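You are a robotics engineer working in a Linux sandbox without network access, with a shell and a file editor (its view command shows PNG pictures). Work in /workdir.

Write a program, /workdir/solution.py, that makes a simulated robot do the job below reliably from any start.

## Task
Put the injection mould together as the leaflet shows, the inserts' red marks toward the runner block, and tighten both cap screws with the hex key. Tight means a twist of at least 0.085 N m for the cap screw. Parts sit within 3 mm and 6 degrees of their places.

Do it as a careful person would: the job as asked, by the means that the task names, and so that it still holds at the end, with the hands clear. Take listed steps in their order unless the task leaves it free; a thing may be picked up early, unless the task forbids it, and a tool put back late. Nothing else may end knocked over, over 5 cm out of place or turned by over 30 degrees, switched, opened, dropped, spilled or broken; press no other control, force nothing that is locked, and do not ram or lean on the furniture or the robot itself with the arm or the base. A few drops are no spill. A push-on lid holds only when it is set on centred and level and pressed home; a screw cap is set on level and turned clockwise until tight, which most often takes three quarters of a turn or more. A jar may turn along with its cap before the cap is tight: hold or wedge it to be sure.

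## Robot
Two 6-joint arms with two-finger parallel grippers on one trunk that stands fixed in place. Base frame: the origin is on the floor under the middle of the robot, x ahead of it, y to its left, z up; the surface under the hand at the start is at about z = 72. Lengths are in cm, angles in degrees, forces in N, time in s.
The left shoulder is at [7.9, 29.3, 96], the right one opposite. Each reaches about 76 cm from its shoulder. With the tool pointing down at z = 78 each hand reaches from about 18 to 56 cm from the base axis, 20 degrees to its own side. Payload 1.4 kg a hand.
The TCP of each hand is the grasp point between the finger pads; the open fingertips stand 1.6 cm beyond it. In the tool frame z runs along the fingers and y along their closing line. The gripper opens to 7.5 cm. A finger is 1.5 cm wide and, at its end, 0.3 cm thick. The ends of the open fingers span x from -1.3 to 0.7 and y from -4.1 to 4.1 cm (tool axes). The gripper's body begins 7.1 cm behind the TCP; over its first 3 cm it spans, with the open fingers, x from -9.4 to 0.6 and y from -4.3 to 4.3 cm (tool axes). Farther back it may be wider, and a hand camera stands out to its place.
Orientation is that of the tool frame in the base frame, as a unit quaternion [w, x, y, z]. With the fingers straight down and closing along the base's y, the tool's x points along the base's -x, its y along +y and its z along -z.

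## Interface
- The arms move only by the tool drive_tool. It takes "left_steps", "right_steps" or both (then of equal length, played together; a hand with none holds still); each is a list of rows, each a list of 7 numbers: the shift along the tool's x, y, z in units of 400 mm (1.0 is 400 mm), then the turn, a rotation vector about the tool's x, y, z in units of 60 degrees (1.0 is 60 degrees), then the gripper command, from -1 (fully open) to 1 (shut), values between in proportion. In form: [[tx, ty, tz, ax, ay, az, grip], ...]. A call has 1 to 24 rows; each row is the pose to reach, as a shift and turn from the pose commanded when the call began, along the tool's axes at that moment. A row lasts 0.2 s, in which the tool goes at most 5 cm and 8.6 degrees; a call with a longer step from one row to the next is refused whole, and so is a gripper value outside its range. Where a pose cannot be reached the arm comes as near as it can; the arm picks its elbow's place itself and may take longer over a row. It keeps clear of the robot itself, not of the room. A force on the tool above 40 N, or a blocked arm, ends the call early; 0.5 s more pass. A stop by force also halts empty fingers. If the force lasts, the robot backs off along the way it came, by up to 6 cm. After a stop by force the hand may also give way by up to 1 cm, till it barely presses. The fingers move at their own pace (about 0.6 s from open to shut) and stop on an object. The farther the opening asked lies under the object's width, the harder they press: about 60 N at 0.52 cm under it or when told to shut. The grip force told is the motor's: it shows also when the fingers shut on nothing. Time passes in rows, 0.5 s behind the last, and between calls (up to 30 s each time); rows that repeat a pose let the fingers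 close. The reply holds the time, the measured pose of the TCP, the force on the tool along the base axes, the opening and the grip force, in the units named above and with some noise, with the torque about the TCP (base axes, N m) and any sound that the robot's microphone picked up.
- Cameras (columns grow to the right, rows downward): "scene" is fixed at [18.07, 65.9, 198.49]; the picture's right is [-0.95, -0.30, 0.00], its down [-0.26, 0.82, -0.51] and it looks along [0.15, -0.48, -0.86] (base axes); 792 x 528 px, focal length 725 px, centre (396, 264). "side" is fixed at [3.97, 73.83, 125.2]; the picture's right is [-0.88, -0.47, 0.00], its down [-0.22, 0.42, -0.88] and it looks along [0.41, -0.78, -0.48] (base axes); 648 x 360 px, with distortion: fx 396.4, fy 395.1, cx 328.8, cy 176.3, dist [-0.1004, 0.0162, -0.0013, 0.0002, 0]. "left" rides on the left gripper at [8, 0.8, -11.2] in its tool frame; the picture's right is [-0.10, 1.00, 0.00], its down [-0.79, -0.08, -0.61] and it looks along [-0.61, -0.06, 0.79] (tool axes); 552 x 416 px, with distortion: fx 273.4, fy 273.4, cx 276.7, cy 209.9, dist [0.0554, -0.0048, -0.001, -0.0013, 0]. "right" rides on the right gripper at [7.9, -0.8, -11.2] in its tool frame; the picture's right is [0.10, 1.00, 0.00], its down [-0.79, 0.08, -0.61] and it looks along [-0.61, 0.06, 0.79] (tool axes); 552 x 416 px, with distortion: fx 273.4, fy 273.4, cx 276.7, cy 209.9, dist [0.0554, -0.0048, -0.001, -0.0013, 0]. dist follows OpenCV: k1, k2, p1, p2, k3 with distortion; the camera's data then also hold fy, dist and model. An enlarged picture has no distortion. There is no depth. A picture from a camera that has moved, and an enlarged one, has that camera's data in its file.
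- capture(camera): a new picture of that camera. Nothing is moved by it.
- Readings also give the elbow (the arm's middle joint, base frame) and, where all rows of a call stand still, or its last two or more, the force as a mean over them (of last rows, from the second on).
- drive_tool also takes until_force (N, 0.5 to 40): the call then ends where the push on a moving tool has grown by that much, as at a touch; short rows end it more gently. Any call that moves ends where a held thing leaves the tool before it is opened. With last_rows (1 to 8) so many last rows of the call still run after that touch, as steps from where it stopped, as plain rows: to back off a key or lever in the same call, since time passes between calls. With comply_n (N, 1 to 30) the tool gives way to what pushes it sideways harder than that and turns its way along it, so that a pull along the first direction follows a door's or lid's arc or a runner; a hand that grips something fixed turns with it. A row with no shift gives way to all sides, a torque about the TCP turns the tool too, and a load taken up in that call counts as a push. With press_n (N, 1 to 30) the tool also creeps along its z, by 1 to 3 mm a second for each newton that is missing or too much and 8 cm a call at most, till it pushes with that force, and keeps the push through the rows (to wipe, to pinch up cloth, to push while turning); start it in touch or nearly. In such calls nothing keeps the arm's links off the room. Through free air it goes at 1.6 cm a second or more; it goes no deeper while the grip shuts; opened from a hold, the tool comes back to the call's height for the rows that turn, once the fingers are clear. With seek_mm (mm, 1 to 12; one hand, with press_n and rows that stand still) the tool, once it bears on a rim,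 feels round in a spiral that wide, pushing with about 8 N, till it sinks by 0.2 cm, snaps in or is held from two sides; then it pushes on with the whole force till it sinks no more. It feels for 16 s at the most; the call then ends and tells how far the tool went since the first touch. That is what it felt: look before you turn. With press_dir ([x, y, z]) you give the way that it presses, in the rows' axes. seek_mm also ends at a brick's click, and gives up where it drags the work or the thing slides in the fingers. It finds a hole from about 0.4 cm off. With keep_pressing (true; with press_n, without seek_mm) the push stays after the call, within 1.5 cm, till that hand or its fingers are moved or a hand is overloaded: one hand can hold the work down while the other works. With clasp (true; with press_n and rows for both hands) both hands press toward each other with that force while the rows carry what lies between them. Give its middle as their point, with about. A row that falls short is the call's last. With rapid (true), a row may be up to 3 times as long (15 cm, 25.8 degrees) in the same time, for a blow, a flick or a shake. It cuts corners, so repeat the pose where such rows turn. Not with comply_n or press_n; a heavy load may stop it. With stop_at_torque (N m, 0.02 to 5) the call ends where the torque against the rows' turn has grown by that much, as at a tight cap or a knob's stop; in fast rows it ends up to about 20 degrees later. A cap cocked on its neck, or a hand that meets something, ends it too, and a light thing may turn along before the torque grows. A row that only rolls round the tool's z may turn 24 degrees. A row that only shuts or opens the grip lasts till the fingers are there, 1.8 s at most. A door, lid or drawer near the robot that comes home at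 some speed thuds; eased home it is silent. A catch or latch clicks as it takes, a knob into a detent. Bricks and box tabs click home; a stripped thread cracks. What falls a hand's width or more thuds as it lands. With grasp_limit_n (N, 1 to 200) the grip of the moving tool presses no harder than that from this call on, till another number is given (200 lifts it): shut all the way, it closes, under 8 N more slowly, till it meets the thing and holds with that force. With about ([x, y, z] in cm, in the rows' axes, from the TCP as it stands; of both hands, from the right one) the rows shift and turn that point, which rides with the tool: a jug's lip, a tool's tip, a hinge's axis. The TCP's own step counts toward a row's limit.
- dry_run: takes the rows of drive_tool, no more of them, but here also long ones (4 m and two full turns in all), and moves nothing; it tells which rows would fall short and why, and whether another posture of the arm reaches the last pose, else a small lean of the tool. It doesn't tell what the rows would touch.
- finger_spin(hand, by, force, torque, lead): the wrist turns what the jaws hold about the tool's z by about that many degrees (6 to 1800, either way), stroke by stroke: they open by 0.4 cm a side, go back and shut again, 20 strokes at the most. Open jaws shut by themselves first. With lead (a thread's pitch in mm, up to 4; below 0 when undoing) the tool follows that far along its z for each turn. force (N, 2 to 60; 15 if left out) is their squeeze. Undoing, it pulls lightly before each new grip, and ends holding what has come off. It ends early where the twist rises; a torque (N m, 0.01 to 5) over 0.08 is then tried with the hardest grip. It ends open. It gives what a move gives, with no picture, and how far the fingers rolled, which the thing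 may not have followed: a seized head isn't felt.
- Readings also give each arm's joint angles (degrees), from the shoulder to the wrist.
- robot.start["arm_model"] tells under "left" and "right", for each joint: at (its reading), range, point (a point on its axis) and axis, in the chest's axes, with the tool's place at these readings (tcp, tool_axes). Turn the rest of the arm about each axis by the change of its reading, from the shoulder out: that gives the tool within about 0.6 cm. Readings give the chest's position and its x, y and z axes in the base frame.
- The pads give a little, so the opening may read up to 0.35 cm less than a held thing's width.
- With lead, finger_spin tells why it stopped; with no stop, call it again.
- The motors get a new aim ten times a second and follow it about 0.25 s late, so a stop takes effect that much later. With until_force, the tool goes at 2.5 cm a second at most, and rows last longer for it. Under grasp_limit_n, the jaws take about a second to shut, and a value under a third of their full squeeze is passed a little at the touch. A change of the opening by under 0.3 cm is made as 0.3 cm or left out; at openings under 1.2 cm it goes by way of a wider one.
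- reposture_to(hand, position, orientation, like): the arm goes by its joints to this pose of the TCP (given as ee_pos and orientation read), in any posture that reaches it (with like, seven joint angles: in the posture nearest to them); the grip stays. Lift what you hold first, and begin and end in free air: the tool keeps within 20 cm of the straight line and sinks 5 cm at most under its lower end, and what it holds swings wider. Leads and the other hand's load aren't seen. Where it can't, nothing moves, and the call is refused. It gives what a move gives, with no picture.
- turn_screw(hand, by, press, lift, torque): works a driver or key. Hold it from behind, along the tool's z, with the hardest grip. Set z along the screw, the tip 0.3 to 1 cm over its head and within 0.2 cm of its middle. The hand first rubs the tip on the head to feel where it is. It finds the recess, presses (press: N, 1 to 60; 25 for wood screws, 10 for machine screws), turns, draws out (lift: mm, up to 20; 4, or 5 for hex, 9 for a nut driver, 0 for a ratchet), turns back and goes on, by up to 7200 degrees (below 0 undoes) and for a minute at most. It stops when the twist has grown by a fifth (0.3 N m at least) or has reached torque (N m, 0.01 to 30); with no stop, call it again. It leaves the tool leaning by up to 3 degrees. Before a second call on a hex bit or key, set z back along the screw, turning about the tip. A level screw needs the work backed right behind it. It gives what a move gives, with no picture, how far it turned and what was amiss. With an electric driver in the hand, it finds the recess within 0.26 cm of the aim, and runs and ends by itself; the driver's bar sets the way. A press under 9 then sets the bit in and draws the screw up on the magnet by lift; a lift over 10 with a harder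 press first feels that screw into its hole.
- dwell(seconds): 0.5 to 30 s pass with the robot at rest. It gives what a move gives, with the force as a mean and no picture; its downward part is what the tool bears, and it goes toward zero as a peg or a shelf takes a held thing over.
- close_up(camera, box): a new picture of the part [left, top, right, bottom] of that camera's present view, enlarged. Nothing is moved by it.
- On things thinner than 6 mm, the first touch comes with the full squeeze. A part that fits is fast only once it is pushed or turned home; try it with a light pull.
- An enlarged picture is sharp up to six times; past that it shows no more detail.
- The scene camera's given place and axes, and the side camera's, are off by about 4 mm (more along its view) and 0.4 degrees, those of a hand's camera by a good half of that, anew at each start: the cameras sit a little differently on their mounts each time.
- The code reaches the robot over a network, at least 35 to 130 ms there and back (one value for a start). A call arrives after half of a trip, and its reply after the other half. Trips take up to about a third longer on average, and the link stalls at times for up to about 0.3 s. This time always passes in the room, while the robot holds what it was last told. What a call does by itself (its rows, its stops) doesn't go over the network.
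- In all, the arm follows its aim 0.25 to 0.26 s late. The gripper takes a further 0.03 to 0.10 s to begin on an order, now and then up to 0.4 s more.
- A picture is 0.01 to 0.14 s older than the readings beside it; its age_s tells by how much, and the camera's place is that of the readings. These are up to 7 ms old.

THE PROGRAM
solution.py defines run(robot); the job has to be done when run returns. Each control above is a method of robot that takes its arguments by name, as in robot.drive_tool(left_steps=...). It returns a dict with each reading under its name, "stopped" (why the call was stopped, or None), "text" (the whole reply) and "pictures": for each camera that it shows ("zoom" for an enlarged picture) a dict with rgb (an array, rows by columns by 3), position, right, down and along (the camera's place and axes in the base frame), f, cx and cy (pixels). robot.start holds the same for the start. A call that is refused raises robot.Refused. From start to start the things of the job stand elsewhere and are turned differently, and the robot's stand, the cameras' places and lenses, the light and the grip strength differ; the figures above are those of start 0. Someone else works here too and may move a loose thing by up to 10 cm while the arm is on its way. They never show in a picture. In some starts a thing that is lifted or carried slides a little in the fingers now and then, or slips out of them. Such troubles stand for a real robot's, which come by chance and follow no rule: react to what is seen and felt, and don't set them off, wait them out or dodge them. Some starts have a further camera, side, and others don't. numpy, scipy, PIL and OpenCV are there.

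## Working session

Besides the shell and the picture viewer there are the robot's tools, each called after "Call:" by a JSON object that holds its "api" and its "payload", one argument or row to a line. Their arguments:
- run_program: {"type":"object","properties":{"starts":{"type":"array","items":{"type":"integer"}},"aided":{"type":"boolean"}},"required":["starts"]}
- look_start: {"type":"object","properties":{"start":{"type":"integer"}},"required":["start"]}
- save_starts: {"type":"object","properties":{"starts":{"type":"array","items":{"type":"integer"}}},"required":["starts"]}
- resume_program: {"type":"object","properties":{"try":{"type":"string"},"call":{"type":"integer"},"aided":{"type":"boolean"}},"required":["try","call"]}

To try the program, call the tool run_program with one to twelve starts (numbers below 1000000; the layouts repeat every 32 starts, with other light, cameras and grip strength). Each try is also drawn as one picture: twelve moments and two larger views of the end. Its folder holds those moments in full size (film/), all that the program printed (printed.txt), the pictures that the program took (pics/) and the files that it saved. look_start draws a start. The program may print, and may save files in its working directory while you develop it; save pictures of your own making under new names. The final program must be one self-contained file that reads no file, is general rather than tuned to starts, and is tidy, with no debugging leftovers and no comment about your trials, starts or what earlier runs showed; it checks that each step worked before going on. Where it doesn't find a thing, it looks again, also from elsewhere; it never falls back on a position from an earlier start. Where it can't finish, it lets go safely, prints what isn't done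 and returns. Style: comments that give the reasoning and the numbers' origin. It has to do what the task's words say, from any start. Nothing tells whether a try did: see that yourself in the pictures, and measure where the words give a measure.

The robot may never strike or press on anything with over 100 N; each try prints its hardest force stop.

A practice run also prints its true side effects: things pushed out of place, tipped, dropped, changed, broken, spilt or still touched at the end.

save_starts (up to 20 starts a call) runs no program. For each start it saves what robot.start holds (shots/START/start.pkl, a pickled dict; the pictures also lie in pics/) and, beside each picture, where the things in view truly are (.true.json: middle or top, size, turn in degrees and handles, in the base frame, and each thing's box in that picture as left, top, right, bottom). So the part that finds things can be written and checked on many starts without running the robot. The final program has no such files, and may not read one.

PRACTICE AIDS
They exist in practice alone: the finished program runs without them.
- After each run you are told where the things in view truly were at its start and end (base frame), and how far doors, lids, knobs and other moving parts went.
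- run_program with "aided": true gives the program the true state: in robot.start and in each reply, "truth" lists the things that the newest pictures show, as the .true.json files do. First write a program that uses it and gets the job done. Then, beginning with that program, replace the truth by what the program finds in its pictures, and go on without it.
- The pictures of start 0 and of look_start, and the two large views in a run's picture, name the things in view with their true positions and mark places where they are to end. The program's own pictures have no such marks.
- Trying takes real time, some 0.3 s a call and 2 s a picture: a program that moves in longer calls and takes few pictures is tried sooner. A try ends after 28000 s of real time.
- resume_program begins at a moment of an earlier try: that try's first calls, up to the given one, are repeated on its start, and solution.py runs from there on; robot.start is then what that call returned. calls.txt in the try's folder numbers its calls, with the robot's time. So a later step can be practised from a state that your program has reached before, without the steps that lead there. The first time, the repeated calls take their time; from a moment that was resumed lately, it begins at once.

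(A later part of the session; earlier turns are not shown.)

```bash
cd /workdir; cat src/50_bench.py src/60_handling.py
```

```text
# ---------------------------------------------------------------- the bench

PADS = np.array([0, 0, 1.1])       # where the fingers hold things, in the tool's frame
# How a held part may lie off the pose in which it was gripped, about the pads: it can't move along the closing line.
HELD_FAST, SLIPPED = spread(0.06, 0.03, 0.04, 0.5, 1.2, 0.6), spread(0.25, 0.04, 0.3, 1, 7, 1.5)


class Bench:
    def __init__(self, robot):
        self.robot = robot
        self.arms = [Arm(robot, "left"), Arm(robot, "right")]
        self.mat, self.racks, self.bolster = (Body(s(), np.eye(4)) for s in (mat_shape, racks_shape, bolster_shape))
        self.fixtures, self.mat.margin = [self.mat, self.racks, self.bolster], -0.15
        self.leaflet = Body(leaflet_shape(), np.eye(4))
        self.parts = [Part(kind) for kind in PARTS]
        self.chance = np.random.default_rng(0)
        for arm in self.arms:       # a first guess, till the station has been found: in the middle of the arms' reach
            arm.base = shift(-44, 14, -72.8)

    def other(self, arm):
        return self.arms[arm is self.arms[0]]

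    def lying_about(self, *but):
        held = [arm.held for arm in self.arms]
        return [p for p in self.parts if p.T is not None and p not in held and p not in but]

    # ---- moving

    def travel(self, arm, q):
        way = Surroundings(self, arm).route(q) if leeway(q) > 0 else None
        if way is None:
            raise Setback(f"no free way for the {arm.name} arm")
        path = [arm.q]
        for corner in way:
            # Rows of about 3 cm or 7 degrees; a rest at each corner keeps the lagging arm from cutting it.
            n = int(np.abs((corner - path[-1]) / (4, 4, 5, 6, 6, 7)).max()) + 1
            ease = np.linspace(0, 1, n + 3)[1:]
            path += list(path[-1] + np.outer(ease - 0.1 * np.sin(2 * np.pi * ease), corner - path[-1]))
        arm.arrive(path[1:], 2.5)

    def go(self, arm, T):
        self.park(self.other(arm))
        self.travel(arm, arm.joints(T))

    def park(self, arm):
        if np.abs(arm.q - arm.parked).max() > 5:
            self.travel(arm, arm.parked)

    # ---- seeing

    def missing(self):
        return [p for p in self.parts if p.T is None]

    def measure_mount(self, arm):
        """The camera sits some millimetres off its given place; the fingertips show where."""
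        arm.set_grip(3.2)
        fingers = Body(hand_shape(round(arm.opening, 2)), np.eye(4))
        view = arm.picture(at(arm.tool(), [(0.6, -2.4, 1.6), (0.6, 2.4, 1.6), (0.6, 0, -2.5)]), 0.6)
        view.T, view.hiders = arm.mount, []
        found = align(view, [fingers], spread(0.25, 0.25, 0.35, 0.2, 0.2, 0.2), [], camera=True)[1] > 0.7
        if found:
            arm.mount = view.T
        return found

    def look(self, arm, points=None, border=1.0):
        """Takes a picture, and sets the arm's pose right by what it shows of the station."""
        covariance, H = arm.camera_doubt()
        view = arm.picture(points, border)
        if arm.held is not None:
            view.hiders.append(Body(arm.held.shape, inv(arm.mount) @ arm.grasp, margin=0.15))
        # A scrap of the mat's edge in an enlarged picture would mislead more than it tells.
        marks = self.fixtures[points is not None:] + [p for p in self.lying_about() if p.fitted and not p.kind.round]
        # The fit searches across the picture; at first the camera may also be rolled farther than it reaches.
        for roll in (0,) if arm.located else (0, -3, 3, -6, 6, -9, 9):
            view.T = arm.camera() @ turn(roll * Z)
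            good, share, information = align(view, marks, covariance, self.lying_about(*marks), camera=True)
            view.located = good > 20 and share > 0.45 if arm.located else good > 100 and share > 0.65
            if view.located:
                break
        if view.located:
            arm.correct(view.T, information, covariance, H)
        view.T = arm.camera()
        return view

    def track(self, view, part, doubt):
        """Sets a part's pose right from a picture. False, and no change, if it isn't about there."""
        before = part.T
        good, share, information = align(view, [part], doubt, self.fixtures + self.lying_about(part))
        if good < 12 or share < 0.5:
            part.T = before
            return False
        part.doubt = np.linalg.inv(np.linalg.inv(doubt) + information / 2)
        return True

    def measure_grasp(self, arm, view):
        """Sets the held part's pose in the hand right. False if it isn't seen there any more."""
        part, view.hiders = arm.held, view.hiders[:1]
        fits = []
        for doubt in (HELD_FAST, SLIPPED):
            part.T = arm.tool() @ arm.gripped
            if self.track(view, part, carried(doubt, inv(arm.gripped) @ shift(PADS))):
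                fits.append((part.match - 0.12 * (doubt is SLIPPED), doubt is SLIPPED, part.T))
            if part.match > 0.75 or part.seen < 70:
                break
        if fits:
            _, slipped, part.T = max(fits, key=lambda f: f[0])
            arm.grasp = inv(arm.tool()) @ part.T
            if slipped:
                arm.gripped = arm.grasp
        part.T = arm.tool() @ arm.grasp
        return bool(fits) or part.shape.polished
# ---------------------------------------------------------------- taking a part and putting it somewhere

def raised(T, rise=HOVER):
    return shift(0, 0, rise) @ T


def slide(arm, T, step=0.6):
    # Friction and sag leave the hand within 0.7 cm. To go on from farther off could drag the mould along.
    arm.arrive(arm.line(T, step), 1.3)


def rise(arm, height=HOVER):
    slide(arm, raised(arm.tool(), height), 0.8)


def close_in(arm, T, locate, sideways, height):
    """Brings the pads to their place at T(), looking again after every step."""
    lag, blocked, stuck, floor = np.zeros(3), 0, 0, arm.floor.copy()
    for count in range(14):
        # Joints that break loose in jumps could go to and fro for ever, so it gets less particular.
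        miss, before, ease = arm.miss(T(), PADS), arm.q, 1 + max(count - 2, 0) / 4
        if blocked < 2 and (abs(miss[2]) > min(height * ease, 0.5) or norm(miss[:2]) > 0.5 or abs(miss[3]) > 5):
            target = shift(lag) @ T()
            slide(arm, target)
            lag = np.clip(0.5 * lag + 0.6 * arm.miss(target, PADS)[:3], -0.3, 0.3) / ease
            blocked += miss[2] < -height and arm.tool()[2, 3] > arm.tool(before)[2, 3] - 0.04     # a fingertip is on the table
        elif stuck < 3 and arm.nudge(miss[[0, 1, 3]], arm.sweep(PADS)[[0, 1, 3]], (min(sideways * ease, 0.3), 2.0)):
            stuck = stuck + 1 if np.abs(arm.q - before)[3:].max() < 0.04 else 0
        else:
            break
        locate()
    if stuck > 1:        # what held the wrist was not its own friction
        arm.floor = floor
    if norm(arm.miss(T(), PADS)[:3]) > 0.6:
        raise Setback(f"the {arm.name} hand doesn't get to its place")


def reach_round(bench, part, move):
    """Puts the open fingers round a part. It is measured anew after every step of the hand."""
    arm, G = move.arm, move.approach
    part.T = move.begin
    arm.set_grip(move.opening[0])
    bench.go(arm, raised(part.T @ G))
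    bench.look(arm)

    def locate(doubt=0.15):
        # A picture tells little of distance and tilt. So that these can't drift, each fit begins with the tilt
        # that the part was found with, and where its line of sight passes closest by the place that it was found at.
        middle, turned = at(move.begin, part.kind.middle), rotvec(part.T[:3, :3] @ move.begin[:3, :3].T) * Z
        off, sight, tie = part.middle() - middle, part.middle() - arm.camera()[:3, 3], weights(0.3, 0.3, 0.1)
        part.T = shift(off - sight * (sight @ tie @ off) / (sight @ tie @ sight)) @ turn_about(middle, rot(turned)) @ move.begin
        view = arm.picture(part.points(), 3.3 * doubt + 0.5)
        if not any(bench.track(view, part, resting_doubt(part, d, 12 * d, 0.1)) for d in (doubt, 2 * doubt)):
            if view.hidden(part.points(), bench.fixtures[1:] + bench.lying_about(part)).mean() < 0.7:
                raise Setback(f"the {part.kind.name} isn't where it was")
            bench.look(arm)      # behind another thing, it is reached by the station's marks
        return view
    if not marks_agree(locate(0.3), part):
        raise Setback(f"the {part.kind.name} lies another way round")
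    # First to where the fingertips are just over the part, then down round it.
    over = part.points()[:, 2].max() + 0.45 - at(part.T @ G, [(0.6, 0, 1.6), (-0.5, 0, 1.6)])[:, 2].min()
    close_in(arm, lambda: raised(part.T @ G, over), locate, 0.15, 0.4)
    close_in(arm, lambda: part.T @ G, locate, 0.12, 0.13)


def take(bench, part, move):
    arm, G = move.arm, move.grasp.G
    reach_round(bench, part, move)
    arm.set_grip(0)
    if abs(arm.opening - move.grasp.width + 0.1) > 0.3:
        raise Setback(f"the fingers didn't close on the {part.kind.name}")
    # Closing centres the part and turns it square to the pads; the rest stays as it was seen.
    off = twist(inv(shift(PADS)) @ inv(arm.tool()) @ part.T @ G @ shift(PADS)) * (1, 0, 1, 0, 1, 0)
    arm.held, arm.held_width = part, arm.opening
    arm.grasp = arm.gripped = shift(PADS) @ from_twist(off) @ inv(shift(PADS)) @ inv(G)
    rise(arm)
    if not bench.measure_grasp(arm, arm.picture(at(arm.tool() @ arm.grasp, part.kind.points), 0.8)):
        raise Setback(f"the {part.kind.name} isn't held as it should be")


def watch(bench, arm):
    """A picture that shows both the held part and what is under it."""
    points = at(arm.tool() @ arm.grasp, arm.held.kind.points)
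    bench.measure_grasp(arm, bench.look(arm, np.r_[points, points - Z], 3.0))


def line_up(bench, arm, T, within):
    """Brings the held part to where the shoulder alone will lower it onto T, and tells how far that
    is. On a straight way down the joints break loose one after another, and the part strays by
    2 or 3 mm; a single joint's arc is slanted, but sure."""
    lag, touch, stuck, floor = np.zeros(3), 0.0, 0, arm.floor.copy()
    for _ in range(18):
        foot, held, before = arm.grasp[:3, 3], arm.held, arm.q
        sweep, miss = arm.sweep(foot), arm.miss(T @ inv(arm.grasp), foot)
        slant = sweep[:3, 1] / sweep[2, 1]
        landing = np.array([[1, 0, -slant[0], 0], [0, 1, -slant[1], 0], [0, 0, 0, 1]])
        gap = held.points()[:, 2].min() - T[2, 3] - touch
        if stuck > 2 and gap < 0.45:      # the wrist doesn't budge: the part is lower than it seems, and touches
            touch, gap, stuck, arm.floor = touch + gap, 0, 0, floor.copy()
        if gap < 0.2:
            back_off(arm, 0.5 - gap)
        elif gap > 1.05 or norm((landing @ miss)[:2]) > 0.6 or angle_between(held.T[:3, 2], T[:3, 2]) > 2.5:
            target = shift((0.6 + touch) * slant + lag) @ T @ inv(arm.grasp)
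            if gap < 0.6:
                back_off(arm, 0.9 - gap)
            slide(arm, target)
            lag = 0.5 * lag + 0.6 * arm.miss(target, foot)[:3]
        elif arm.nudge(landing @ miss, landing @ sweep, within):
            stuck = stuck + 1 if np.abs(arm.q - before)[3:].max() < 0.04 else 0
        else:
            break
        watch(bench, arm)
    return -miss[2] - touch


def shaken(arm, aims, size, roll=0.0):
    """The aims with a circling of the wrist laid over them, by so many degrees more than its friction."""
    phase = np.arange(len(aims))[:, None] * np.pi / 4 - (0, np.pi / 2, 0)
    circling = np.clip(1.42 * np.cos(phase * (1, 1, 1.5)), -1, 1) * (arm.friction()[3:] + np.c_[size]) * (1, 1, roll)
    return aims + np.pad(circling, ((0, 0), (3, 0)))


def shoulder_aims(arm, rise):
    """Aims with which the shoulder alone raises the fingertips so far."""
    step = rise / arm.sweep(PADS)[2, 1]
    return arm.q + np.outer(np.sign(step) * arm.friction()[1] + step * np.array([0.3, 0.6, 1, 1]), np.eye(6)[1])


def dip(arm, gap, force):
    """Aims that lower the held part across a gap by the shoulder alone, and press it down lightly."""
    aims = shoulder_aims(arm, -gap - 0.1)
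    aims[-1] -= force * arm.sweep(arm.grasp[:3, 3])[2] / RAD / 100 * SOFTNESS * (0, 1, 1, 1, 1, 0)
    return aims


def try_rim(arm, gap, roll):
    """Sets the held part on a rim. The wrist then circles more and more, so that the part slides
    round till it drops in, and the arm follows it down a little."""
    aims = dip(arm, gap, 2.0)
    lower = aims[-1] + arm.joints(raised(arm.tool(), -0.7)) - arm.q
    lower[2] += np.sign(lower[2] - aims[-1, 2]) * arm.friction()[2]
    circles = np.r_[np.tile(aims[-1], (16, 1)), np.linspace(aims[-1], lower, 8)]
    arm.drive([*aims, *shaken(arm, circles, np.r_[np.linspace(0.1, 0.8, 16), np.full(8, 0.3)], roll), lower])


def back_off(arm, height):
    """Up by the shoulder alone. It breaks loose in steps of some millimetres, or not at once."""
    begin = arm.tool()[2, 3]
    for more in (0, 0.15, 0.3, 0.5):
        left = height - (arm.tool()[2, 3] - begin)
        if left > 0.4 * height:
            arm.drive(shoulder_aims(arm, left + more))


def press_down(arm, T, roll):
    """Lowers the held part along its guide to a little under T, shaking it so that it can't wedge."""
    path = arm.line(raised(T, -0.5) @ inv(arm.grasp), 0.2)
    aims = np.r_[path, np.tile(path[-1], (6, 1))] + np.sign(path[-1] - arm.q) * arm.friction() * (0, 1, 1, 0, 0, 0)
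    arm.drive([*shaken(arm, aims, np.full(len(aims), 0.1), roll), aims[-1]])


def let_go(arm, opening):
    part, arm.held = arm.held, None
    part.T = arm.tool() @ arm.grasp
    arm.drive([arm.q])
    arm.set_grip(opening)
    rise(arm)


def seat(bench, arm, goal, rims):
    """Lowers the held part into its place, past the rims: the heights over that place at which it can catch."""
    part, rims = arm.held, list(rims)
    top, roll = rims[-1], 0.0 if part.kind.round else 1.0
    within = (0.05, 3.0 if part.kind.round or part.kind is KEY else min(0.35, 2.5 / part.kind.radius))
    misses, presses, error, aside = 0, 0, np.zeros(3), np.zeros(3)
    watch(bench, arm)
    while misses < 7:
        if rims:
            target = raised(goal, rims[0])
            try_rim(arm, line_up(bench, arm, shift(error + aside) @ target, within), roll)
            watch(bench, arm)
            off = part.T[:3, 3] - target[:3, 3]
            if off[2] - error[2] < -min(0.4, 0.6 * rims[0]):
                rims, aside = rims[1:], np.zeros(3)
                continue
            # It rests on the rim, so its height is known: what the picture says beyond that is an error
            # along the line of sight. The next try aims against the miss, and a little round about.
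            sight = part.T[:3, 3] - arm.camera()[:3, 3]
            error = sight / sight[2] * np.clip(off[2], -0.3, min(0.15 * (misses + 1), 0.5))
            missed, misses = (off - error - aside) * (1, 1, 0), misses + 1
            aside = -0.5 * unit(missed) * min(norm(missed), 0.2) + 0.06 * (misses > 1) * (rot(110 * misses * Z) @ X)
        elif part.T[2, 3] - goal[2, 3] - error[2] < (0.1, 0.2, 0.3, top - 0.45)[presses]:
            return
        elif presses < 3:
            press_down(arm, goal, roll)
            presses += 1
            watch(bench, arm)
        else:
            rise(arm, 1.5)
            rims, misses, presses = [top], misses + 1, 0
            watch(bench, arm)
    raise Setback(f"the {part.kind.name} doesn't go in")


def seen_seated(bench, view, part, goal, doubt):
    """Fits a part that is in the mould. It can't be deeper than its seat, whatever the picture says."""
    seen = bench.track(view, part, doubt) and marks_agree(view, part)
    part.T = raised(part.T, np.clip(goal[2, 3] - part.T[2, 3], 0, 0.3))
    return seen


def fit_in(bench, move, rims):
    arm, part, goal = move.arm, move.arm.held, move.end
    bench.go(arm, raised(goal, rims[0] + 2) @ inv(arm.grasp))
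    bench.look(arm)
    seat(bench, arm, goal, rims)
    let_go(arm, move.opening[1])
    bench.look(arm)
    part.T = goal = raised(goal, -part.kind.drop)
    seen = seen_seated(bench, bench.look(arm, part.points(), 1.5), part, goal, spread(0.03, 0.03, 0.2, 0.5, 0.5, 0.7))
    if not seen or norm(part.T[:3, 3] - goal[:3, 3]) > 0.25:
        raise Setback(f"the {part.kind.name} isn't in its place")


def lay_down(bench, move):
    arm, part = move.arm, move.arm.held
    bench.go(arm, raised(move.end) @ inv(arm.grasp))
    bench.look(arm)
    if not bench.measure_grasp(arm, arm.picture(at(arm.tool() @ arm.grasp, part.kind.points), 0.8)):
        raise Setback(f"the {part.kind.name} isn't held as it should be")
    slide(arm, raised(move.end, 0.3) @ inv(arm.grasp))
    bench.look(arm)
    now, then = (at(T, part.kind.points)[:, 2].min() for T in (arm.tool() @ arm.grasp, move.end))
    arm.drive(dip(arm, now - then, 1.5))
    let_go(arm, move.opening[1])
    part.T = shift(*(part.T[:2, 3] - move.end[:2, 3]), 0) @ move.end
    bench.look(arm)
    view = arm.picture(part.points())
    if not bench.track(view, part, resting_doubt(part, 0.2, 4)) or part.match < 0.65 or not marks_agree(view, part):
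        raise Setback(f"the {part.kind.name} didn't stay as it was laid")


def put_aside(bench, move):
    """Lays the held part down on the mat, wherever the grasp that it is in allows."""
    arm, part = move.arm, move.arm.held
    if move.grasp in WORKING_GRASPS:
        return lay_down(bench, move)
    places = stopovers(bench, part, 8) + ([] if part.kind.homes else [move.begin])
    poses = (np.reshape(places, (-1, 1, 4, 4)) @ part.kind.turns).reshape(-1, 4, 4)
    costs, around = pose_costs(arm, poses @ move.grasp.G), Surroundings(bench, arm)
    for k in np.argsort(costs)[:60]:
        cramped, opening = hand_room(around, poses[k] @ move.grasp.G, move.grasp.width)
        if costs[k] + cramped < NEVER:
            return lay_down(bench, Move(arm, move.grasp, move.begin, poses[k], (opening, opening), False))
    raise Setback(f"there is no room for laying the {part.kind.name} down")
```

```bash
cd /workdir; cat src/65_screws.py src/70_job.py
```

```text
# ---------------------------------------------------------------- running the screws down and tightening them

THREAD = 360 * (SCREW_START - SCREW_HOME) / 0.1       # degrees to go, at a pitch of 1 mm
LIGHT_GRIP = 9       # N; the pads then slip on a screw's head at about 0.035 N m, well under "tight"


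def recess_angle(bench, view, screw):
    """The heading of the flats in a screw's recess, or None if they don't show. The recess's
    far walls and floor have edges in six directions, so the picture's slopes are averaged sixfold."""
    before = screw.T
    if not bench.track(view, screw, spread(0.08, 0.08, 0.2, 0.3, 0.3, 1)):
        return None
    top, screw.T = at(screw.T, SCREW_LENGTH * Z), before
    x, y = np.meshgrid(*[np.linspace(-0.4, 0.4, 65)] * 2)
    grid = np.dstack([x, y, 0 * x])
    grey = view.sample(view.project(top + grid.reshape(-1, 3)).reshape(65, 65, 2)).mean(2)
    slope = np.dstack(np.gradient(cv2.GaussianBlur(grey, (0, 0), 1.2))) @ (1j, 1)
    far = grid @ unit((top - view.T[:3, 3]) * (1, 1, 0)) > -0.05
    weight = np.abs(slope) ** 2 * far * (np.hypot(x, y) < 0.26)
    mean = (weight * np.exp(6j * np.angle(slope))).sum() / (weight.sum() + 1e-9)
    return np.angle(mean) / RAD / 6 if abs(mean) > 0.25 else None


def clockwise_turns(bench, arm, T, G, every=1):
    """The longest run of turns of the pose T about its z, 5 degrees apart and clockwise, in which
    the tool at G is within reach and the arm is clear of all. It begins at one of every so many."""
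    turns = np.array([T @ turn(angle * Z) for angle in range(240, -181, -5)])
    around, spare = Surroundings(bench, arm, alone=True), np.array([4, 4, 1.5, 4, 4, 4])
    free = [(np.abs(q - (LOWEST + HIGHEST) / 2) < (HIGHEST - LOWEST) / 2 - spare).all() and q[2] > 36
            and min(around.room(arm.joints(raised(tool, 2)), 1.0, load=False)) > 0.5
            for tool, q in zip(turns @ G, arm.joints(turns @ G))] + [False]
    return max((turns[k:free.index(False, k)] for k in range(0, len(turns), every)), key=len)


def odd_steps(most):
    """How many 5-degree steps make the longest odd multiple of 30 degrees that is no more than so many."""
    return int(most - 6) // 12 * 12 + 6


def finger_stroke(bench, arm, screw):
    """The tool's poses for one stroke, the fingertips just over the plate. A far screw needs a leaning hand.
    A stroke is an odd multiple of 30 degrees, so that the hexagon shows whether the screw has followed."""
    best = []
    for lean in (0, 15, 25, 35):
        G = Grasp(1.0, 0.18 + 0.3 * np.sin(lean * RAD), (0.3 if lean else 0.05, 0, 1.6), lean=-lean).G
        turns = clockwise_turns(bench, arm, shift(*screw.T[:2, 3], PLATE_TOP), G)
        count = odd_steps(len(turns) - 1) + 1
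        if count > len(best):
            best = turns[(len(turns) - count) // 2:][:count] @ G
    if len(best) == 0:
        raise Setback("a cap screw is out of reach")
    return best


def look_into(bench, arm, screw, tool):
    """Brings the hand over a screw, and tells the heading of its flats."""
    try:
        bench.go(arm, raised(tool, 2.5))
    except Setback as setback:
        print(setback)
        return None
    bench.look(arm)
    return recess_angle(bench, arm.picture(screw.points()), screw)


def twirl(bench, arm, screw, stroke, force):
    """One stroke of the fingers on a screw's head. False if they didn't get hold of it."""
    def locate():
        bench.look(arm, at(screw.T, circle(0.5, SCREW_LENGTH)), 3.0)
    held = False
    try:
        if norm(arm.miss(raised(stroke[0], 2.5), PADS)[:3]) > 2:
            return False
        close_in(arm, lambda: raised(stroke[0], 1.3), locate, 0.25, 0.5)
        close_in(arm, lambda: stroke[0], locate, 0.3, 0.13)
        arm.set_grip(0, grasp_limit_n=force)
        arm.drive([arm.q] * 2)
        held = abs(arm.opening - 0.95) < 0.2
        if held:
            arm.follow(arm.joints(stroke[1:]))
    except Setback as setback:
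        print(setback)
    arm.set_grip(2.0, grasp_limit_n=200)
    rise(arm, 2.5)
    return held


def run_down(bench):
    """Turns both screws in with the fingertips, and leaves the last 35 to 95 degrees to the key. They stand beyond
    the inserts that carry the plate, so one that got far ahead would lever it up: the one behind is turned next."""
    arm, screws = bench.arms[1], [p for p in bench.parts if p.kind is SCREW]
    strokes = {screw: finger_stroke(bench, arm, screw) for screw in screws}
    turned, hitches, last = dict.fromkeys(screws, 0), dict.fromkeys(screws, 0), dict.fromkeys(screws, (None, 0))
    arm.set_grip(2.0)
    while screws:
        screw = min(screws, key=turned.get)
        flats, (before, asked) = look_into(bench, arm, screw, strokes[screw][0]), last[screw]
        lost = 0 if None in (flats, before) else wrap(flats - before + asked, 60)
        stuck = abs(lost) > 20
        turned[screw] -= asked if stuck else lost
        hitches[screw] += stuck
        screw.T = shift(*screw.T[:2, 3], SCREW_START - turned[screw] / 3600)
        steps = odd_steps(min(len(strokes[screw]) - 1, (THREAD - 35 - turned[screw]) / 5))
        if steps < 0 or (stuck and turned[screw] > THREAD - 300):
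            screws.remove(screw)
        elif hitches[screw] > 5:
            raise Setback("a cap screw doesn't run down")
        elif twirl(bench, arm, screw, strokes[screw][:steps + 1], LIGHT_GRIP + 3 * hitches[screw]):
            last[screw] = flats, 5 * steps
            turned[screw] += 5 * steps
        else:
            last[screw] = None, 0
            hitches[screw] += 1


def key_thickness(bench, arm):
    """How much thicker than its shape the held key looks. The camera looks between the jaws,
    so this grows by 0.04 cm as the hexagon rolls onto its corners there."""
    view = arm.picture(at(arm.tool() @ arm.grasp, [0 * Z, 3.5 * Z]), 0.3)
    if not bench.measure_grasp(arm, view):
        raise Setback("the hex key isn't held as it should be")
    return 2 * view.outlines[0].swell / view.scale(arm.held.T[:3, 3])


def draw_key_out(arm, head):
    """A key that is wound up binds in the recess. It is turned back by its play of 5 degrees, and shaken out."""
    for back in (5.0, 1.5, 1.0):
        slide(arm, turn_about(head, rot(back * Z)) @ arm.tool())
        path = arm.line(raised(arm.tool(), 1.3), 0.12)
        aims = path + np.sign(path[-1] - arm.q) * arm.friction() * (0, 1, 1, 0, 0, 0)
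        arm.drive([*shaken(arm, aims, np.full(len(aims), 0.1)), aims[-1]])
        if (arm.tool() @ arm.grasp)[2, 3] > head[2] + 0.2:
            return rise(arm, 1.5)
    raise Setback("the hex key is stuck in a screw")


def work_key(bench, arm, screw, flats):
    """Turns a screw in with the held key, stroke by stroke, till the key rolls in the jaws. The arm can't feel
    so small a twist, but the hardest grip gives way at about 0.23 N m, over twice "tight", and that shows.
    Returns the heading that the screw's flats would have if the key had not rolled."""
    head, thin, narrow = at(screw.T, SCREW_LENGTH * Z), None, arm.opening
    for _ in range(8):
        floor = pose(rot(wrap(flats - 30, 60) * Z), head - RECESS_DEPTH * Z)
        turns = clockwise_turns(bench, arm, floor, inv(arm.grasp), 12)
        if len(turns) < 5:
            raise Setback("a cap screw is out of the key's reach")
        bench.go(arm, raised(turns[0], 2) @ inv(arm.grasp))
        bench.look(arm)
        seat(bench, arm, turns[0], [RECESS_DEPTH])
        if norm(arm.held.T[:2, 3] - head[:2]) > 0.45:
            raise Setback("the hex key has missed the screw")
        thin, rolled = key_thickness(bench, arm) if thin is None else thin, 0
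        pressed = raised(arm.tool(), -0.6)       # by about 2.5 N
        for step in range(1, len(turns)):
            arm.follow([arm.joints(turn_about(head, rot(-5 * step * Z)) @ pressed)])
            wider = abs(key_thickness(bench, arm) - thin) > 0.022 or arm.opening - narrow > 0.03
            rolled = rolled + 1 if wider else 0
            if rolled == 2:
                break
        flats = heading(arm.held.T[:3, 0]) + 30
        draw_key_out(arm, head)
        if rolled:
            return flats
    raise Setback("a cap screw doesn't get tight")
# ---------------------------------------------------------------- the job

# The leaflet's steps: the kind of part, its place, and the heights over that at which it can catch on the way in.
STEPS = ([(BRASS, shift(0, 0, 0.5), [1.1]), (RUNNER, pose(rot(90 * Z), (0, 0, POCKET_FLOOR)), [2.3, 1.2])]
         + [(INSERT, pose(rot(90 * side * Z), (0, 3.6 * side, POCKET_FLOOR)), [1.2]) for side in (-1, 1)]
         + [(CORE, shift(*hole, 2.6), [1.2]) for hole in CORE_HOLES]
         + [(PILLAR, shift(*hole, 0.6), [2.2]) for hole in PILLAR_HOLES]
         + [(PLATE, shift(0, 0, INSERT_TOP), [2.2])]
         + [(SCREW, shift(*hole, SCREW_START + SCREW.drop), [PLATE_TOP - SCREW_START - SCREW.drop]) for hole in SCREW_HOLES]
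         + [(BUSH, shift(0, 0, INSERT_TOP), [1.4]), (RING, shift(0, 0, PLATE_TOP), [1.4])])


def get_ready(bench):
    """Finds the station, measures each hand's camera against the plain mat, and looks the table over."""
    find_station(bench)
    for arm in bench.arms[::-1]:
        for count in range(6):
            if look_toward(bench, np.array([-6.0, 15 * arm.side, 0]), 2.5 * count, [arm]):
                measured = bench.measure_mount(arm)
                if bench.look(arm).located and measured:
                    break
        if not arm.located:
            raise Setback(f"the {arm.name} hand's camera doesn't make out the station")
    search(bench, lambda: not bench.missing(), np.zeros(3))


def open_hand(bench, arm, opening):
    """Leaves the hand empty, open and clear. What it holds isn't let fall, but lowered onto what is under it."""
    with suppress(Setback):
        if arm.held is not None:
            skin = at(arm.tool() @ arm.grasp, arm.held.kind.skin)
            arm.follow(arm.line(raised(arm.tool(), (support(bench, skin) - skin[:, 2]).max()), 0.6))
            arm.held.T = arm.tool() @ arm.grasp
    arm.held = None
    with suppress(Setback):
        arm.set_grip(opening)
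        if min(Surroundings(bench, arm).room(arm.q, arm.opening)) < 2.5:
            rise(arm)


def free_hand(bench, move):
    """Tells whether the hand, in getting free, laid its part down in good order."""
    if move.arm.held is not None:
        try:
            rise(move.arm)
            put_aside(bench, move)
            return True
        except Setback as setback:
            print(setback)
    open_hand(bench, move.arm, max(move.opening))
    return False


def seen_in_mould(bench, part, goal):
    """Looks from another side whether a part is in its place after all, or has stuck on its way in."""
    arm = look_toward(bench, at(goal, part.kind.middle), 2.5, bench.arms)
    if arm is None or not bench.look(arm).located:
        return False
    part.T, points, fits = None, at(goal, part.kind.points), []
    view = bench.look(arm, np.r_[points, points + 2 * Z], 1.5)
    for height in (0, 0.6, 1.2, 1.8):
        part.T = raised(goal, height)
        if seen_seated(bench, view, part, goal, spread(0.05, 0.05, 0.3, 2, 2, 2)) and part.match > 0.65:
            fits.append((part.match - 0.06 * height, part.T))
    if fits:
        part.T = max(fits, key=lambda f: f[0])[1]
    return bool(fits)


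def find_again(bench, kind, near):
    search(bench, lambda: all(p.kind is not kind for p in bench.missing()), near * (1, 1, 0))


def recover(bench, part, move):
    """After a setback: frees the hand, and finds out anew where the part is."""
    if free_hand(bench, move):
        return
    near, goal = part.middle(), raised(move.end, -part.kind.drop)
    if move.last and part.kind is not KEY and norm(near - at(goal, part.kind.middle)) < 4 and seen_in_mould(bench, part, goal):
        return
    part.T, part.lost = None, True
    detect(bench, move.arm, bench.look(move.arm), 0.76)
    find_again(bench, part.kind, near)


def lies_at(part, goal):
    """Whether a part is at this pose, as closely as the task asks."""
    return any(norm(off[:3]) < 0.3 and norm(off[3:] * (1, 1, not part.kind.round)) < 6
               for off in map(twist, inv(goal) @ part.T @ part.kind.turns))


def bring(bench, kind, goal, finish):
    """Carries a part of this kind to the goal, by way of the mat if it needs another hand
    or grasp. finish(move) sets it down there. Returns the part."""
    def loose():
        return [p for p in bench.lying_about() if p.kind is kind and not p.fitted]
    shunned, doubted = [], False
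    for _ in range(12):
        if not loose() and not search(bench, loose, goal[:3, 3]):
            raise Setback(f"no {kind.name} is to be found")
        plans = [(moves, p) for p in loose() for moves in [plan_moves(bench, p, goal, shunned)] if moves]
        if not plans and doubted:
            raise Setback(f"the {kind.name} is out of reach")
        if not plans:       # it may have been seen wrongly
            part, doubted = loose()[0], True
            near, part.T, part.lost = part.middle(), None, True
            find_again(bench, kind, near)
            continue
        (move, *_), part = min(plans, key=lambda plan: len(plan[0]))
        try:
            take(bench, part, move)
            if move.last:
                finish(move)
                return part
            lay_down(bench, move)
            shunned = []
        except Setback as setback:
            print(setback)
            shunned.append((move.arm, move.grasp))
            recover(bench, part, move)
            if part.T is not None and lies_at(part, raised(goal, -kind.drop)):
                return part
    raise Setback(f"the {kind.name} couldn't be brought to its place")


def assemble(bench, kind, goal, rims):
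    part = bring(bench, kind, goal, lambda move: fit_in(bench, move, rims))
    # It stands level on its seat; only its play sideways is taken from the pictures.
    goal = raised(goal, -kind.drop)
    off = min(map(twist, inv(goal) @ part.T @ kind.turns), key=norm)
    part.T, part.fitted = goal @ from_twist(off * (1, 1, 0, 0, 0, 1)), True


def key_on_rests(bench):
    """Sees to it that the key lies on its rests, and returns its pose there."""
    key = bench.parts[-1]
    if key.T is None:
        search(bench, lambda: key.T is not None, KEY_HOME[:3, 3])
    if key.T is None or (np.abs(twist(inv(KEY_HOME) @ key.T)) > (0.9, 0.5, 1.0, 8, 10, 12)).any():
        bring(bench, KEY, KEY_HOME, lambda move: lay_down(bench, move))
    return KEY_HOME @ from_twist(twist(inv(KEY_HOME) @ key.T) * (1, 0, 1, 0, 1, 0))


def tighten(bench, screw):
    """Tightens a screw with the key. Having rolled in the jaws, the key has to be taken anew from its rests
    for more work. The screw is tight once its flats show that it has stayed behind the turning hand."""
    arm, key, unrolled = bench.arms[1], bench.parts[-1], None
    stroke = finger_stroke(bench, arm, screw)
    grasp = max(WORKING_GRASPS, key=lambda g: min(arm.joints(KEY_HOME @ g.G)[2], 55))      # the first with the elbow well bent
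    for count in range(7):
        move = Move(arm, grasp, key_on_rests(bench), KEY_HOME, (1.9, 1.9), True)
        flats = look_into(bench, arm, screw, stroke[(len(stroke) // 2 + 7 * count) % len(stroke)])
        if flats is None:
            continue
        if unrolled is not None and 7 < (flats - unrolled) % 60 < 45:
            return
        try:
            unrolled = None
            take(bench, key, move)
            unrolled = work_key(bench, arm, screw, flats)
            lay_down(bench, move)
        except Setback as setback:
            print(setback)
            recover(bench, key, move)
    raise Setback("a cap screw couldn't be tightened")


def work_plan(bench):
    """The job's steps in their order: what each is called, what does it, and whether later ones depend on it."""
    steps = [("looking the table over", lambda: get_ready(bench), True)]
    for step in STEPS:
        if step[0] is BUSH:
            steps.append(("running the cap screws down", lambda: run_down(bench), True))
        steps.append((f"fitting a {step[0].name}", functools.partial(assemble, bench, *step), True))
    steps += [("tightening a cap screw", functools.partial(tighten, bench, p), False) for p in bench.parts if p.kind is SCREW]
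    return steps + [("laying the hex key on its rests", lambda: key_on_rests(bench), False)]


def work_through(bench, steps):
    undone = []
    while steps:
        name, step, needed = steps.pop(0)
        try:
            step()
        except Exception as trouble:      # whatever it was, the hands have to be left empty and clear
            print(trouble)
            undone.append(name)
            for arm in bench.arms:
                open_hand(bench, arm, min(arm.opening + 1.2, 7.5))
            if needed:
                break
    for arm in bench.arms:
        with suppress(Setback):
            bench.park(arm)
    undone += [name for name, _, _ in steps]
    print("Not done: " + "; ".join(undone) if undone else "The mould is together, and both cap screws are tight.")


def run(robot):
    bench = Bench(robot)
    work_through(bench, work_plan(bench))
```

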